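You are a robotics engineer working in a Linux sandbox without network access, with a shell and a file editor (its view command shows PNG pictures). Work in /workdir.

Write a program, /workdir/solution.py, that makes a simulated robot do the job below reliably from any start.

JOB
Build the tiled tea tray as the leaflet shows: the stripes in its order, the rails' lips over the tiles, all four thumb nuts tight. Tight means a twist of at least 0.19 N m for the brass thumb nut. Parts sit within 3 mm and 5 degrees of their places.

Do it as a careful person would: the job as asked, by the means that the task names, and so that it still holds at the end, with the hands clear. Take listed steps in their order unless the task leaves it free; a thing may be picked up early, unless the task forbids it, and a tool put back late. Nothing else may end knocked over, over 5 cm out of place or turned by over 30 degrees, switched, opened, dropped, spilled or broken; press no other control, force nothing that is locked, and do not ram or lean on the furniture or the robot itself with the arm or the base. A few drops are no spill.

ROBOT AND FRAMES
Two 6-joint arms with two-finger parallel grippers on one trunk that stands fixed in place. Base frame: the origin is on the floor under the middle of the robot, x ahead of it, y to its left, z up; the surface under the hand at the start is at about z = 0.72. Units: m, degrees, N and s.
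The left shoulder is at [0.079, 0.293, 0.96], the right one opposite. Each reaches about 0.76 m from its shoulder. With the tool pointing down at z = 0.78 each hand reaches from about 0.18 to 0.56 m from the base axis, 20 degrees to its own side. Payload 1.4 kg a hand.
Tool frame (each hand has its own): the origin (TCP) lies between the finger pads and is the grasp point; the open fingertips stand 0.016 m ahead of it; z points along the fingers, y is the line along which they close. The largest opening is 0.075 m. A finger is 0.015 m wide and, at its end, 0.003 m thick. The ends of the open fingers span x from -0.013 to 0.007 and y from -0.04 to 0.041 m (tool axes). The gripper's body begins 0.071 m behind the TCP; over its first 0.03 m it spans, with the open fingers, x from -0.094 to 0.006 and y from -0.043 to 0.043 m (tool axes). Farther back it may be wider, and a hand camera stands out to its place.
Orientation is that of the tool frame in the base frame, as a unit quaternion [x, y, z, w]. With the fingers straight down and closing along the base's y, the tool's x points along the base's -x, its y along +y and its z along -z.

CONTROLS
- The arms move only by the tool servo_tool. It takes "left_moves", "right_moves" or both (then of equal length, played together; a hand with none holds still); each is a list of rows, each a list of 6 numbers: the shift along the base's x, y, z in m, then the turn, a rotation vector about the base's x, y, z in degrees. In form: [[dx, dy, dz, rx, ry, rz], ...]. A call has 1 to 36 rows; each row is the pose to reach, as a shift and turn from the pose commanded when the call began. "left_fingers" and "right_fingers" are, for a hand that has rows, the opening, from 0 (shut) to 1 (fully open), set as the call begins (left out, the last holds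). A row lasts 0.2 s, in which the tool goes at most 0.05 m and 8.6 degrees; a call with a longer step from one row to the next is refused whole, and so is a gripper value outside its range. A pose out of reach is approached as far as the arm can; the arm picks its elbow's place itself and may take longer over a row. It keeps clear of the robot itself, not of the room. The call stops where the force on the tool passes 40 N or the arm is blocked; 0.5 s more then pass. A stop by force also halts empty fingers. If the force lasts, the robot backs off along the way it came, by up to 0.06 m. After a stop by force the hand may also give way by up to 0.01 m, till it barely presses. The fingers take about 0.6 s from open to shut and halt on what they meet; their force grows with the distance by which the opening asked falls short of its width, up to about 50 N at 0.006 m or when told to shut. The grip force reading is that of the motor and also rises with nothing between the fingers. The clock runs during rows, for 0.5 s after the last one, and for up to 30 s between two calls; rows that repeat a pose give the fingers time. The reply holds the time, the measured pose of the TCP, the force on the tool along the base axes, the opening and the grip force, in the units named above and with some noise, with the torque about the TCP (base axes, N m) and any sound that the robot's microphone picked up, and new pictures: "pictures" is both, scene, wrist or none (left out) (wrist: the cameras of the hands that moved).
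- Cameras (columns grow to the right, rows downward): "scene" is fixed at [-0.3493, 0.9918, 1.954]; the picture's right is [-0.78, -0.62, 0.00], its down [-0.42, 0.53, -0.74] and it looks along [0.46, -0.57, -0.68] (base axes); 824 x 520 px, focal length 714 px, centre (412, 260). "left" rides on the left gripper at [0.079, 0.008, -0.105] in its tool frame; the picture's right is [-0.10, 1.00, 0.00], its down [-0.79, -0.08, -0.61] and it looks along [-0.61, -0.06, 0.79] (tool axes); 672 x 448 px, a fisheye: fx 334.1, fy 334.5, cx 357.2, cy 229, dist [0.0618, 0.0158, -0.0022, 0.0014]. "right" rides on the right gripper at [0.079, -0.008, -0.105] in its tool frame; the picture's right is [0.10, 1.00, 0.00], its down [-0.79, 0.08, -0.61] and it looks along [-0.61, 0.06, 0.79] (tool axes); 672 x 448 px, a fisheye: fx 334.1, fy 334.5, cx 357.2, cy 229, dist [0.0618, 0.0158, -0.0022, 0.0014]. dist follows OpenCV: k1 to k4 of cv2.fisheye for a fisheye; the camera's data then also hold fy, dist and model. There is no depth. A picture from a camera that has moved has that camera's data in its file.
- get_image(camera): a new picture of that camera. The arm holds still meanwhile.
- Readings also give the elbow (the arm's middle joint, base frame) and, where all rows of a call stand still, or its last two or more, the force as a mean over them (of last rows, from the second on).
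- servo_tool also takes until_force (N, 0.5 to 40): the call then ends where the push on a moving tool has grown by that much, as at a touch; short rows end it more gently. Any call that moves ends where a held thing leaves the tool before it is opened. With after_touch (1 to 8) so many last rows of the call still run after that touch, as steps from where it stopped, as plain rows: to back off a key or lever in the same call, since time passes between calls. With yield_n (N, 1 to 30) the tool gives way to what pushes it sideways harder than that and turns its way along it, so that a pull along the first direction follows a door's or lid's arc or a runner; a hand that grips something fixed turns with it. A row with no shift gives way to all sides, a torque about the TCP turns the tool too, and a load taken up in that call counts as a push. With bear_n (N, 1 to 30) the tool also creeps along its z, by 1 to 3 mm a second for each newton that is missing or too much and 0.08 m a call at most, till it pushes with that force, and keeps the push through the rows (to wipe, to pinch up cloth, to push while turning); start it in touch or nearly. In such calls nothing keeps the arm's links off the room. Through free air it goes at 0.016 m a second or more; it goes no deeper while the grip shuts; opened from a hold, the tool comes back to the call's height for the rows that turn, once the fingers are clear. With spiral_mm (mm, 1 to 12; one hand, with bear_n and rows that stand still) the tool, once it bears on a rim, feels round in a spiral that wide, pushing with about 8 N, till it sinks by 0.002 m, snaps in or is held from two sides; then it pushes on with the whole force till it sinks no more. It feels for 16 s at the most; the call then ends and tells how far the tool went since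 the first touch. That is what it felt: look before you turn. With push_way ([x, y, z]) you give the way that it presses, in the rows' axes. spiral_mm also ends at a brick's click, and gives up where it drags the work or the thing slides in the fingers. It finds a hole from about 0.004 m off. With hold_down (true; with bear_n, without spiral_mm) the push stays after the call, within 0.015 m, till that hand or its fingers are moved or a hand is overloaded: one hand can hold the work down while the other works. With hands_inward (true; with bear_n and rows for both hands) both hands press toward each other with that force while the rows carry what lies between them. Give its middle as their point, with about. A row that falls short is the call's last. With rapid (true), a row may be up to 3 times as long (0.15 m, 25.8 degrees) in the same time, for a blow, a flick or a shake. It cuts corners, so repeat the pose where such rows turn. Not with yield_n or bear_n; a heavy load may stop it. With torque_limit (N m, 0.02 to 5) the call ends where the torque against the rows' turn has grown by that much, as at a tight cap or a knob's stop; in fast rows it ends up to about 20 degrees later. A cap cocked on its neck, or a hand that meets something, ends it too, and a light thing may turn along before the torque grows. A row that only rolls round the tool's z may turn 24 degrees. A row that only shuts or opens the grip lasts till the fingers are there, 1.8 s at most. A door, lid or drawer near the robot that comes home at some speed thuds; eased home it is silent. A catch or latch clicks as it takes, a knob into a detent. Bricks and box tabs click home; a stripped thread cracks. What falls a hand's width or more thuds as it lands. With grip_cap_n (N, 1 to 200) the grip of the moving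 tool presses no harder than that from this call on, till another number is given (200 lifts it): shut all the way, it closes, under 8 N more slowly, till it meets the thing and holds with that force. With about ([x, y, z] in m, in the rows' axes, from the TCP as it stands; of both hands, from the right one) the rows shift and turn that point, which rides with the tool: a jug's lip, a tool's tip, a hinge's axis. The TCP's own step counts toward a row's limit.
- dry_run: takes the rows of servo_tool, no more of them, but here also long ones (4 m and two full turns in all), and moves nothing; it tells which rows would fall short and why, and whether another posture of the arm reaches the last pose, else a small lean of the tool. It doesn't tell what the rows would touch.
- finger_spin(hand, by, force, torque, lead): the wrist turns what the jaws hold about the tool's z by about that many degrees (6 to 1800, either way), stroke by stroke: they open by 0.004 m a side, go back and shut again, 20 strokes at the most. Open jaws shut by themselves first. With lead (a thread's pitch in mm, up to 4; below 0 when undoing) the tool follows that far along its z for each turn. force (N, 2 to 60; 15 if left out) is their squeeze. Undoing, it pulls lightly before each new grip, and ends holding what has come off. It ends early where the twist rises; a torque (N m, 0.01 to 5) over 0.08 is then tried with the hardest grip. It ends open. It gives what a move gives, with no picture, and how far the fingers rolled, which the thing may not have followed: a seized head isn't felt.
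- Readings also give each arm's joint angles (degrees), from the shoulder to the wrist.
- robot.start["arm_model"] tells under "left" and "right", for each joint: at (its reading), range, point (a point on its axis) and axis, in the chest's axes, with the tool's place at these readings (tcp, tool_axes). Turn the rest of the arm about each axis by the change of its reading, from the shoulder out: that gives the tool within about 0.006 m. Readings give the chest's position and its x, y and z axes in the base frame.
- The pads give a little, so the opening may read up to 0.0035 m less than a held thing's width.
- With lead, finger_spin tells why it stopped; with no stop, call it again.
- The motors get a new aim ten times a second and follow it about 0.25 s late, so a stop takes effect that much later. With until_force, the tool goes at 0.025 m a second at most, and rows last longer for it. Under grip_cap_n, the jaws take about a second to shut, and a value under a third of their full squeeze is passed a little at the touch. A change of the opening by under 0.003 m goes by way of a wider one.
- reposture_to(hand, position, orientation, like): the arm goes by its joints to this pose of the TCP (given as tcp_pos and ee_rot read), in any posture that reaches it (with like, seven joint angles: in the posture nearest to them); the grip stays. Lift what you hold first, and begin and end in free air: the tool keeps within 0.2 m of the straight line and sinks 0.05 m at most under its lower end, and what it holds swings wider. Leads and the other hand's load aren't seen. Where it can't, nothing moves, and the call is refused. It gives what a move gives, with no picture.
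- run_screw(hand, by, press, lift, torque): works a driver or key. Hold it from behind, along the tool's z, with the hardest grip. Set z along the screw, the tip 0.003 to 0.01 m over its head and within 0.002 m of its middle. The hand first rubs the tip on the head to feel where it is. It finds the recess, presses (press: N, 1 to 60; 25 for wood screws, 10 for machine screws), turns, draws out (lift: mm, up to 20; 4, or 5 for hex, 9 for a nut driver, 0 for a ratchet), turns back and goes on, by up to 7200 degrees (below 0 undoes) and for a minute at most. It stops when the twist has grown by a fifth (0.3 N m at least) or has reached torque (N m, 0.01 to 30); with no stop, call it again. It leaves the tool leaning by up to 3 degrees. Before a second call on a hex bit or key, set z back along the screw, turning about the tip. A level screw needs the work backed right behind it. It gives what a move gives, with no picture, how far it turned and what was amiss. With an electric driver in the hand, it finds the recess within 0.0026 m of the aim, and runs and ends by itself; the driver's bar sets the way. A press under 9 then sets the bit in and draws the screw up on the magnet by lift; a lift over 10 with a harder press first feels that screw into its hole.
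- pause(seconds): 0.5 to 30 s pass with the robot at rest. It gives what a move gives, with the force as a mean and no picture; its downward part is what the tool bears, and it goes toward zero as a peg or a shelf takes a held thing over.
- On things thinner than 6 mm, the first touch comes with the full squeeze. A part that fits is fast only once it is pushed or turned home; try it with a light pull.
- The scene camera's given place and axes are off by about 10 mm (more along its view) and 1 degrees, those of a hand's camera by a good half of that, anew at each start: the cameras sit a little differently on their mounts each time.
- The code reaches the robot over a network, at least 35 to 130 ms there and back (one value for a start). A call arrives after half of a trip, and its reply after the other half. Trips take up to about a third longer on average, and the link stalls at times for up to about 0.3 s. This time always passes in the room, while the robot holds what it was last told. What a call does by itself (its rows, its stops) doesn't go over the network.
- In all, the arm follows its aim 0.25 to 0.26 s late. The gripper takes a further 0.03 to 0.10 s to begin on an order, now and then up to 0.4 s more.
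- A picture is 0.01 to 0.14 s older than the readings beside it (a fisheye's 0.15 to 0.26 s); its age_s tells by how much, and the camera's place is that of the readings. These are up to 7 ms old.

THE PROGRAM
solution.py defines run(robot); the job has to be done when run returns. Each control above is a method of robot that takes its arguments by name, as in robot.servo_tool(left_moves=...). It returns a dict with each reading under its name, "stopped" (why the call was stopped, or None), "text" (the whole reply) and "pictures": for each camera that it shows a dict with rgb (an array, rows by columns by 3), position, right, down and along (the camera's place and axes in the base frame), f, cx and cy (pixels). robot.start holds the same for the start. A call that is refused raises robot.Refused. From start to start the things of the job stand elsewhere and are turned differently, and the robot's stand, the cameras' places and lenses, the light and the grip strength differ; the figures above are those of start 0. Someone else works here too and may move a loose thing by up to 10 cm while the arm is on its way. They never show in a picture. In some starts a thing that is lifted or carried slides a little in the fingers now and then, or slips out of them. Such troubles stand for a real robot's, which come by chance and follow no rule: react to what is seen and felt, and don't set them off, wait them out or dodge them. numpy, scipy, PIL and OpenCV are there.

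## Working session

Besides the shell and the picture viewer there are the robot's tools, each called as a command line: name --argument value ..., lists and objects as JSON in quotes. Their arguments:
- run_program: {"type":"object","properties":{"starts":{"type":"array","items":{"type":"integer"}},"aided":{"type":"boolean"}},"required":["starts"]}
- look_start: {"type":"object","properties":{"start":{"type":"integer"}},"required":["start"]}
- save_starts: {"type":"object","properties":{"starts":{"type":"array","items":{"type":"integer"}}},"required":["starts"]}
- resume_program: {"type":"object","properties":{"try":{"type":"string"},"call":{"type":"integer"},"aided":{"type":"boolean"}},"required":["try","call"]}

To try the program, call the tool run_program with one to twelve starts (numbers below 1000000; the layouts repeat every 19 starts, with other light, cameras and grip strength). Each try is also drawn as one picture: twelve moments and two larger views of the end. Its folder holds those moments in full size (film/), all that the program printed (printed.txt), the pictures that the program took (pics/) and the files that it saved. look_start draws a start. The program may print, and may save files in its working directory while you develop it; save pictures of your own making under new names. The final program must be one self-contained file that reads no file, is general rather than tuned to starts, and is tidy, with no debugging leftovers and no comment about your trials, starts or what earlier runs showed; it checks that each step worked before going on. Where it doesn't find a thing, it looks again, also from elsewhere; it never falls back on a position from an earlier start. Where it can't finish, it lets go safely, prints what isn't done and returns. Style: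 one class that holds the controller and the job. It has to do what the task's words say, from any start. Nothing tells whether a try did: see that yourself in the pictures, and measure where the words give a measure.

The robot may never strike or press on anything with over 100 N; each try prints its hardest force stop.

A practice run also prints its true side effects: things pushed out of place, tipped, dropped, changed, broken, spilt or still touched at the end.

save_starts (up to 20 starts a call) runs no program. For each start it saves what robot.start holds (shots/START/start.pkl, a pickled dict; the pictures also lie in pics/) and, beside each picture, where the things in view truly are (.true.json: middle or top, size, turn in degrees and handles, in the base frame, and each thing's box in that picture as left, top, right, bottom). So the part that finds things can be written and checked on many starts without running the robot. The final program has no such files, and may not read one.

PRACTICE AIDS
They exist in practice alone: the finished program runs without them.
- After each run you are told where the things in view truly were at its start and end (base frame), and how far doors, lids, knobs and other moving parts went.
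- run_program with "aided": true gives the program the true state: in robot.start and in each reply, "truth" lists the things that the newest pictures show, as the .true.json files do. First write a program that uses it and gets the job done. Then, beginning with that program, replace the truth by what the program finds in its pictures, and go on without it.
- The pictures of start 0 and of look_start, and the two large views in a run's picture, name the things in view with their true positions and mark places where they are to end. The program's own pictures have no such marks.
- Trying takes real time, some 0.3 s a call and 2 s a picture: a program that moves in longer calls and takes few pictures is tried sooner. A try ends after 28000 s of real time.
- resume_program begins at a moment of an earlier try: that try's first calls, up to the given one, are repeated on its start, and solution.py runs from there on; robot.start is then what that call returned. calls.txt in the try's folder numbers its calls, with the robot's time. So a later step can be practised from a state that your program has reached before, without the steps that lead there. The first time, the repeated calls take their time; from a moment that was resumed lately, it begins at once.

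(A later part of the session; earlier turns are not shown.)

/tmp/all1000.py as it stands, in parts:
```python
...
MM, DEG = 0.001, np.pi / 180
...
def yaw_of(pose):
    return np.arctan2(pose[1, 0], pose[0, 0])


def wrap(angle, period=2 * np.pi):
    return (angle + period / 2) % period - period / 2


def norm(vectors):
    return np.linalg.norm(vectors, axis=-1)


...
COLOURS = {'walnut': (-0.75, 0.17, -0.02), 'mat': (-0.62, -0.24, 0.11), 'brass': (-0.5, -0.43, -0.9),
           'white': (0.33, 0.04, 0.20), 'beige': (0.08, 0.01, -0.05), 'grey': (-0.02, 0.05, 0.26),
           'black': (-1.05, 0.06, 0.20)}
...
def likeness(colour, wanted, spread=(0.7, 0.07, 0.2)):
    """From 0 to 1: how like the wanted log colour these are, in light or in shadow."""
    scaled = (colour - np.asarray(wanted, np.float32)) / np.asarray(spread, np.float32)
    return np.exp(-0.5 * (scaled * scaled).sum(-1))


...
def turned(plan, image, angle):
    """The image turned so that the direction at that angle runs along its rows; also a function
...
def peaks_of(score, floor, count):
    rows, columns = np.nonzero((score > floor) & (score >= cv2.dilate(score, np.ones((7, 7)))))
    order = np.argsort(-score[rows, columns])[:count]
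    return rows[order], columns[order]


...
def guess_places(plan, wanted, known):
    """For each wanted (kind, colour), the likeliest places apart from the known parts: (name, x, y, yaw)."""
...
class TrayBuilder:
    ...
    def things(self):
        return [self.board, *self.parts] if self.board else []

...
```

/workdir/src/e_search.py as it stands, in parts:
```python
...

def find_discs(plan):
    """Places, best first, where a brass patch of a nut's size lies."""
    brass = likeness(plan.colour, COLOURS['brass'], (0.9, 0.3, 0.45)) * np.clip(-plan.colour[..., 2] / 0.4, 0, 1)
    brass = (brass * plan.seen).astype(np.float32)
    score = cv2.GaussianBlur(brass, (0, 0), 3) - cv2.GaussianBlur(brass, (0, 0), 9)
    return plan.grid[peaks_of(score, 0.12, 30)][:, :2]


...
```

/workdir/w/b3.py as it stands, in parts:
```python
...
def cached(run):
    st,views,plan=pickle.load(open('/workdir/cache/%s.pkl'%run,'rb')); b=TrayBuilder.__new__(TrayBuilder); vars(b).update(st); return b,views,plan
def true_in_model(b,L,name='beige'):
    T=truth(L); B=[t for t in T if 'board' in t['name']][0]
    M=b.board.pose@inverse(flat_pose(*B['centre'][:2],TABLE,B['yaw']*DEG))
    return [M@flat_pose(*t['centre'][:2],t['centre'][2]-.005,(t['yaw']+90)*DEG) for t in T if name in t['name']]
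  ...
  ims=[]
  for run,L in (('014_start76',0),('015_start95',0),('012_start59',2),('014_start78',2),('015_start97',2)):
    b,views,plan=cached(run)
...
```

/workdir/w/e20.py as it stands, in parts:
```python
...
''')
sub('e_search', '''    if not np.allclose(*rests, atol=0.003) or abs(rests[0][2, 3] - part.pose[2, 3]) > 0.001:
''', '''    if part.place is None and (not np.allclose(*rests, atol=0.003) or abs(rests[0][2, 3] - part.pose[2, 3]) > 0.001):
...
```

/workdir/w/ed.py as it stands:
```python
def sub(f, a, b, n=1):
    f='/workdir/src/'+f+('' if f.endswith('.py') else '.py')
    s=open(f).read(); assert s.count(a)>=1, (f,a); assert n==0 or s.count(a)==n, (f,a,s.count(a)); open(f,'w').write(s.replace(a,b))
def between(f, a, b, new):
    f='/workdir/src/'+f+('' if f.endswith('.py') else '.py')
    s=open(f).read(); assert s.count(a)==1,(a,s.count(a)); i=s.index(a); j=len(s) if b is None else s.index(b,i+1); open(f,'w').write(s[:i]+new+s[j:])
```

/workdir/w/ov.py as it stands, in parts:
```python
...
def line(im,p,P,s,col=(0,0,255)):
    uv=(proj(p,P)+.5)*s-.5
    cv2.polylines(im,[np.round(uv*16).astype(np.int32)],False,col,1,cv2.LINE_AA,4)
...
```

View /workdir/w/a.png

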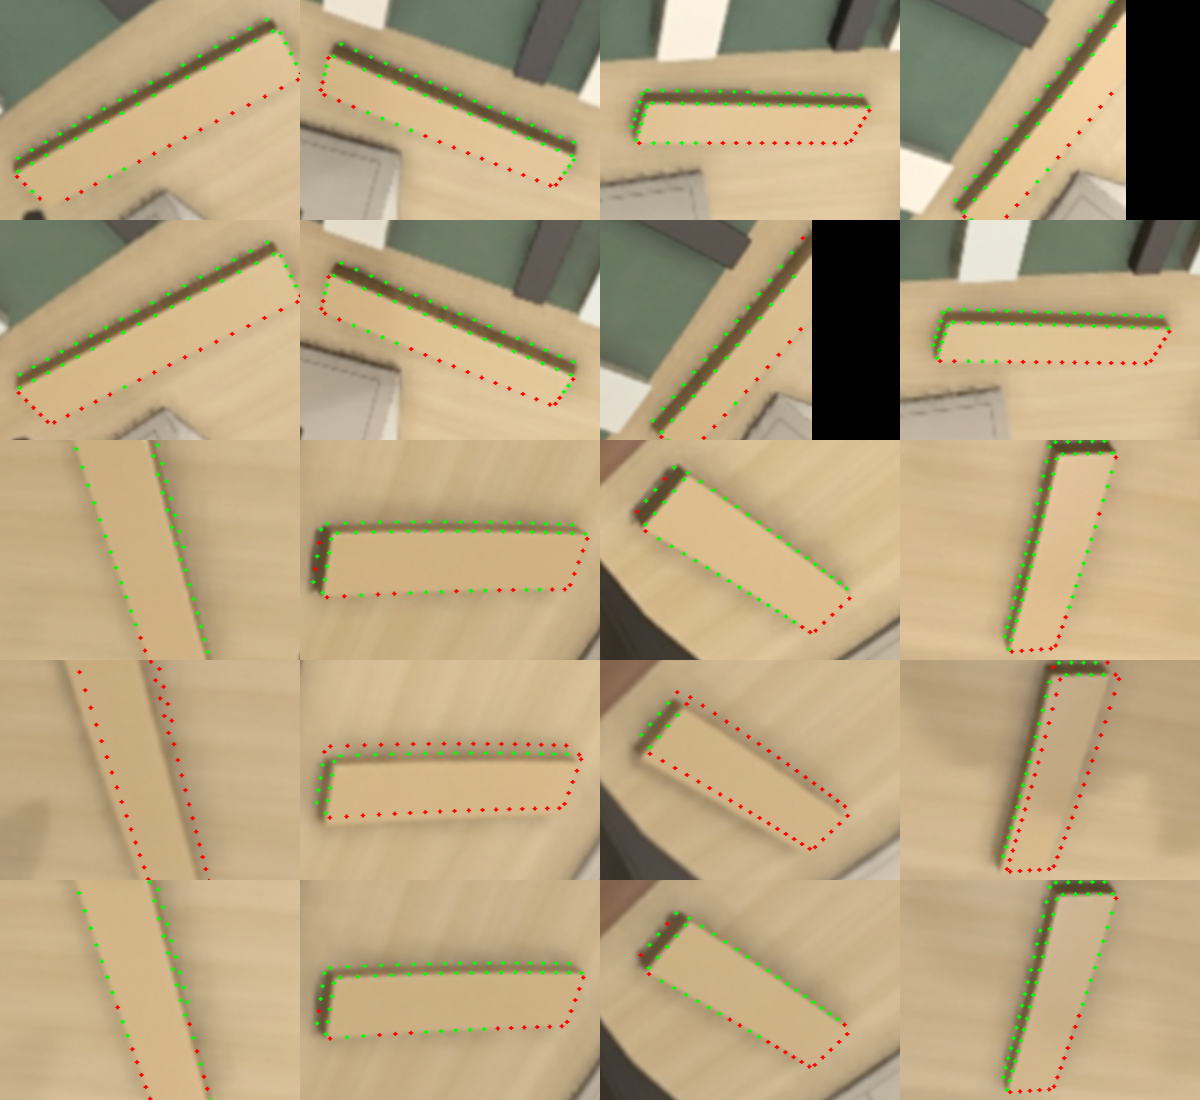

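```bash
cd /workdir; cat > w/b4.py <<'EOF'
from b3 import *
ims=[]
for run,L in (('015_start95',0),('014_start78',2),('015_start97',2)):
    b,views,plan=cached(run)
    c=plan.colour; im=np.dstack([c[...,0]*250+150,c[...,1]*900+128,c[...,2]*600+128]).clip(0,255).astype(np.uint8)
    im=np.ascontiguousarray(im.transpose(1,0,2)[::-1,:420])
    im=cv2.resize(im,None,fx=1.0,fy=1.0)
    row=[cv2.cvtColor(np.ascontiguousarray(im[...,k]),cv2.COLOR_GRAY2BGR) for k in range(3)]
    o=plan.grid[0,0]; ax=np.array([plan.grid[1,0]-o,plan.grid[0,1]-o])[:,:2]
    for i,q in enumerate(guess_places(plan,[('tile','beige')],b.things())):
        e=[np.linalg.solve(ax.T,np.array(q[1:3])+s*.07*np.array([np.cos(q[3]),np.sin(q[3])])-o[:2]) for s in (-1,1)]
        e=[(int(x[0]),int(c.shape[1]-1-x[1])) for x in e]; cv2.line(row[1],*e,(0,0,255),1); cv2.putText(row[1],str(i),e[0],0,.4,(255,0,0))
    ims.append(np.hstack(row))
cv2.imwrite('/workdir/w/a.png',np.vstack(ims))
EOF
OMP_NUM_THREADS=1 python w/b4.py
```

```text
(no output)
```

View /workdir/w/a.png

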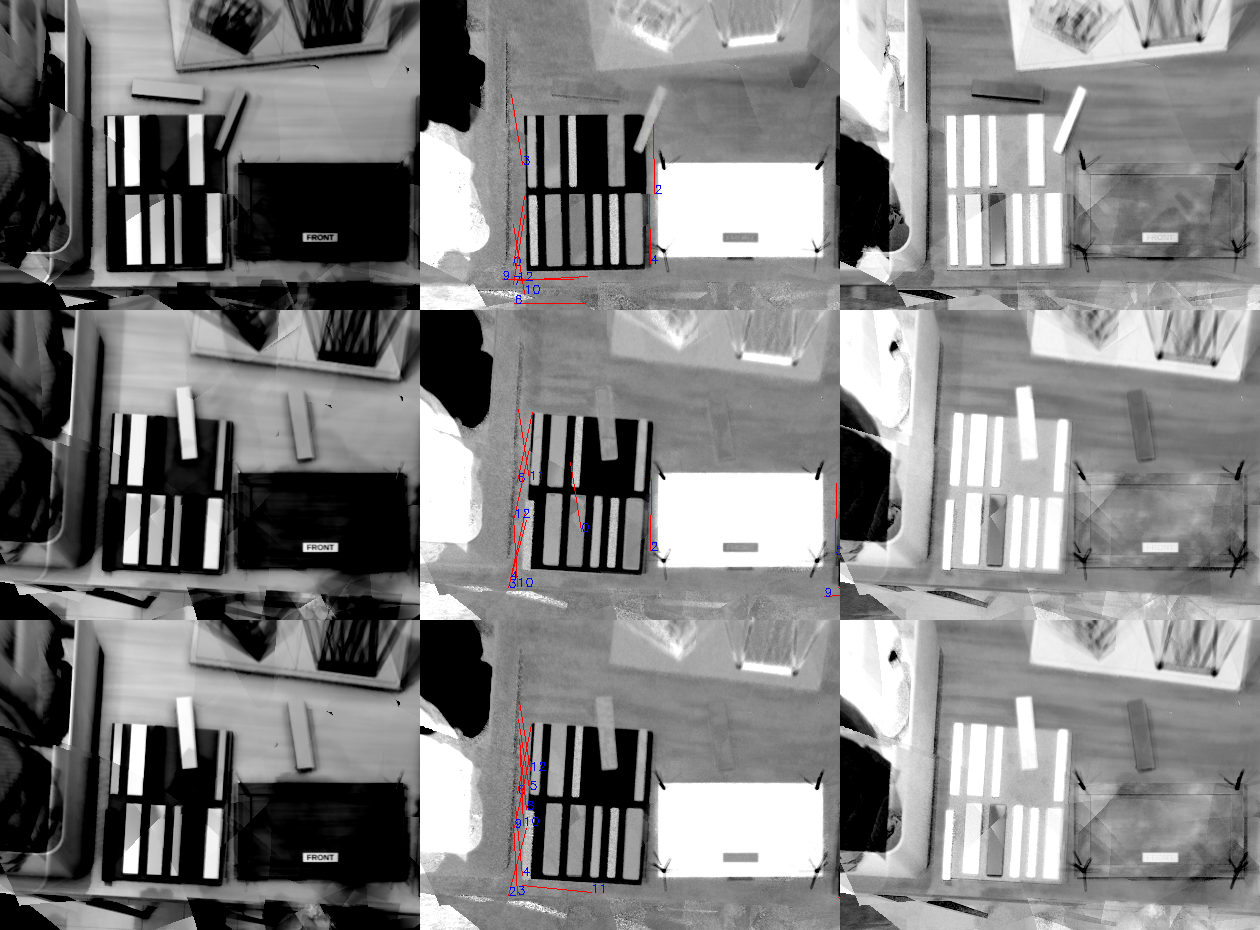

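```bash
cd /workdir/w; cat > e23.py <<'EOF'
from ed import *
sub('e_search', "def find_discs(plan):", '''def find_beige(plan):
    """Rows of x, y and yaw, best first, where a strip of a wide tile's size is yellower than all round it.
    Little else tells a beige tile from the table's wood."""
    yellow = np.clip(0.02 - plan.colour[..., 2], 0, 0.12) * likeness(plan.colour, COLOURS['beige'], (0.9, 0.1, 1))
    heading, guesses = np.arctan2(*(plan.grid[1, 0] - plan.grid[0, 0])[1::-1]), []
    for angle in np.arange(0, np.pi, 3 * DEG):
        image, place = turned(plan, (yellow * plan.seen).astype(np.float32), angle)
        sides, ends = cv2.blur(image, (65, 3)), cv2.blur(image, (5, 13))
        around = np.array([np.roll(band, way * shift, axis)
                           for band, shift, axis in ((sides, 11, 0), (ends, 40, 1)) for way in (-1, 1)])
        score = cv2.blur(image, (69, 15)) - (around.max(0) + around.mean(0)) / 2
        rows, columns = peaks_of(score, 0.01, 8)
        guesses.append(np.c_[score[rows, columns], place(rows, columns)[:, :2], np.full(len(rows), heading + angle)])
    guesses = np.vstack(guesses)
    return guesses[np.argsort(-guesses[:, 0]), 1:]


def find_discs(plan):''')
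EOF
python e23.py; cd ..; cat > w/b5.py <<'EOF'
from b3 import *
for f in sorted(glob.glob('/workdir/cache/01*.pkl')):
    run=os.path.basename(f)[:-4]; L=int(run.split('start')[1])%19
    b,views,plan=cached(run); t=time.time(); G=find_beige(plan); t=time.time()-t
    Ps=true_in_model(b,L); out=[]
    for r in range(6):
        if not len(G): break
        g=G[0]; hit=[P for P in Ps if norm(g[:2]-P[:2,3])<.025 and abs(wrap(g[2]-yaw_of(P),np.pi))<.2]
        out.append('T%d'%(hit[0][2,3]*1000) if hit else '(%d,%d,%d)'%(g[0]*1000,g[1]*1000,g[2]/DEG))
        s=G-g; G=G[(norm(s[:,:2])>.025)|(np.abs(wrap(s[:,2],np.pi))>20*DEG)]
    print(run,L,'%.1fs'%t,*out)
EOF
OMP_NUM_THREADS=1 python w/b5.py
```

```text
012_start59 2 0.8s T720 (286,-430,87) (359,220,-2) (403,-129,-5) (610,664,42) (309,-18,66)
012_start67 10 0.8s T727 (329,-464,83) (334,-487,-72) (352,-620,-75) (329,-493,86) (651,241,-21)
014_start76 0 0.8s T720 (650,191,80) (552,-570,-90) (824,-315,-90) (793,-253,-48) (358,105,11)
014_start78 2 0.8s T720 (278,-429,83) (554,-467,86) (616,667,44) (799,451,74) (359,216,-9)
014_start91 15 0.7s T727 (836,-307,-87) (603,-520,-93) (321,-400,80) (664,272,20) (328,-444,-69)
015_start101 6 0.8s (246,-417,84) T728 (318,161,9) (274,-505,60) (803,-605,-89) (804,-631,-89)
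015_start103 8 0.7s (339,-334,-71) (334,-344,81) (612,-410,87) (341,-399,87) (894,-519,-89) (888,-483,-89)
015_start104 9 0.8s T728 (829,-302,-46) (512,259,-28) T728 (842,-323,-67) (308,-371,-73)
015_start105 10 0.8s T727 (331,-471,83) (355,-621,-72) (334,-483,-72) T728 (354,-649,80)
015_start106 11 0.7s T728 (474,208,-28) T728 (574,-606,88) (361,70,1) (452,220,-40)
015_start95 0 0.7s (655,215,79) T728 (791,-260,-49) (429,259,1) (652,185,79) (357,102,10)
015_start96 1 0.8s (52,-499,-130) (20,-528,-124) (27,-515,34) T728 (263,-1074,-133) (631,103,43)
015_start97 2 0.8s (282,-430,87) (621,684,48) (603,656,57) (402,-125,-5) (557,-463,87) (357,219,-8)
015_start98 3 0.8s T728 (274,-440,-88) (272,-278,82) (545,-471,88) (303,-13,-70) (390,-135,-4)
```

```bash
cd /workdir && wc src/* && ls w | head -100
```

```text
    92    358   2561 src/a_geometry.py
    98    814   5905 src/b_kit.py
   367   2452  19692 src/c_vision.py
   121    868   6206 src/d_arm.py
   396   2814  21702 src/e_search.py
   169   1238   8772 src/e_touch.py
   290   1722  15705 src/f_controller.py
   334   2282  19659 src/g_handling.py
   403   2488  21673 src/h_job.py
   109    508   4405 src/z_dev.py
  2379  15544 126280 total
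V.pkl
V2.pkl
V3.pkl
a.png
b.png
b1.py
b2.py
b3.py
b4.py
b5.py
ba.py
ba2.py
ba3.py
bm.py
c1.py
cal.py
cal2.py
cam_009_start51.pkl
col.py
dry.npz
dry0.npy
dry1.npy
dry2.npy
dry3.npy
dry4.npy
e1.py
e20.py
e21.py
e22.py
e23.py
ed.py
el.py
fing.pkl
fing.py
fing2.py
fit0.py
geo.py
j.py
j1.py
k1.py
k2.py
k3.py
k4.py
kin.py
l.sh
l1.py
lay.py
layouts.txt
lib.py
m0.png
m1.png
m2.png
m_all.sh
mock.py
mont.py
o1.py
o2.py
o3.py
o4.py
o5.py
o6.py
ov.py
p1.py
pa.py
pb.py
r1.py
r2.py
r3.py
reach.py
reg.pkl
rp.py
s1.py
s10.py
s11.py
s12.py
s13.py
s2.py
s3.py
s4.py
s5.py
s6.py
s7.py
s8.py
s9.py
show.py
sv.pkl
t1.py
t2.py
t3.py
t4.py
t5.py
t6.py
t7.py
u1.py
u2.py
u3.py
u4.py
v.py
world0.pkl
world1.pkl
```

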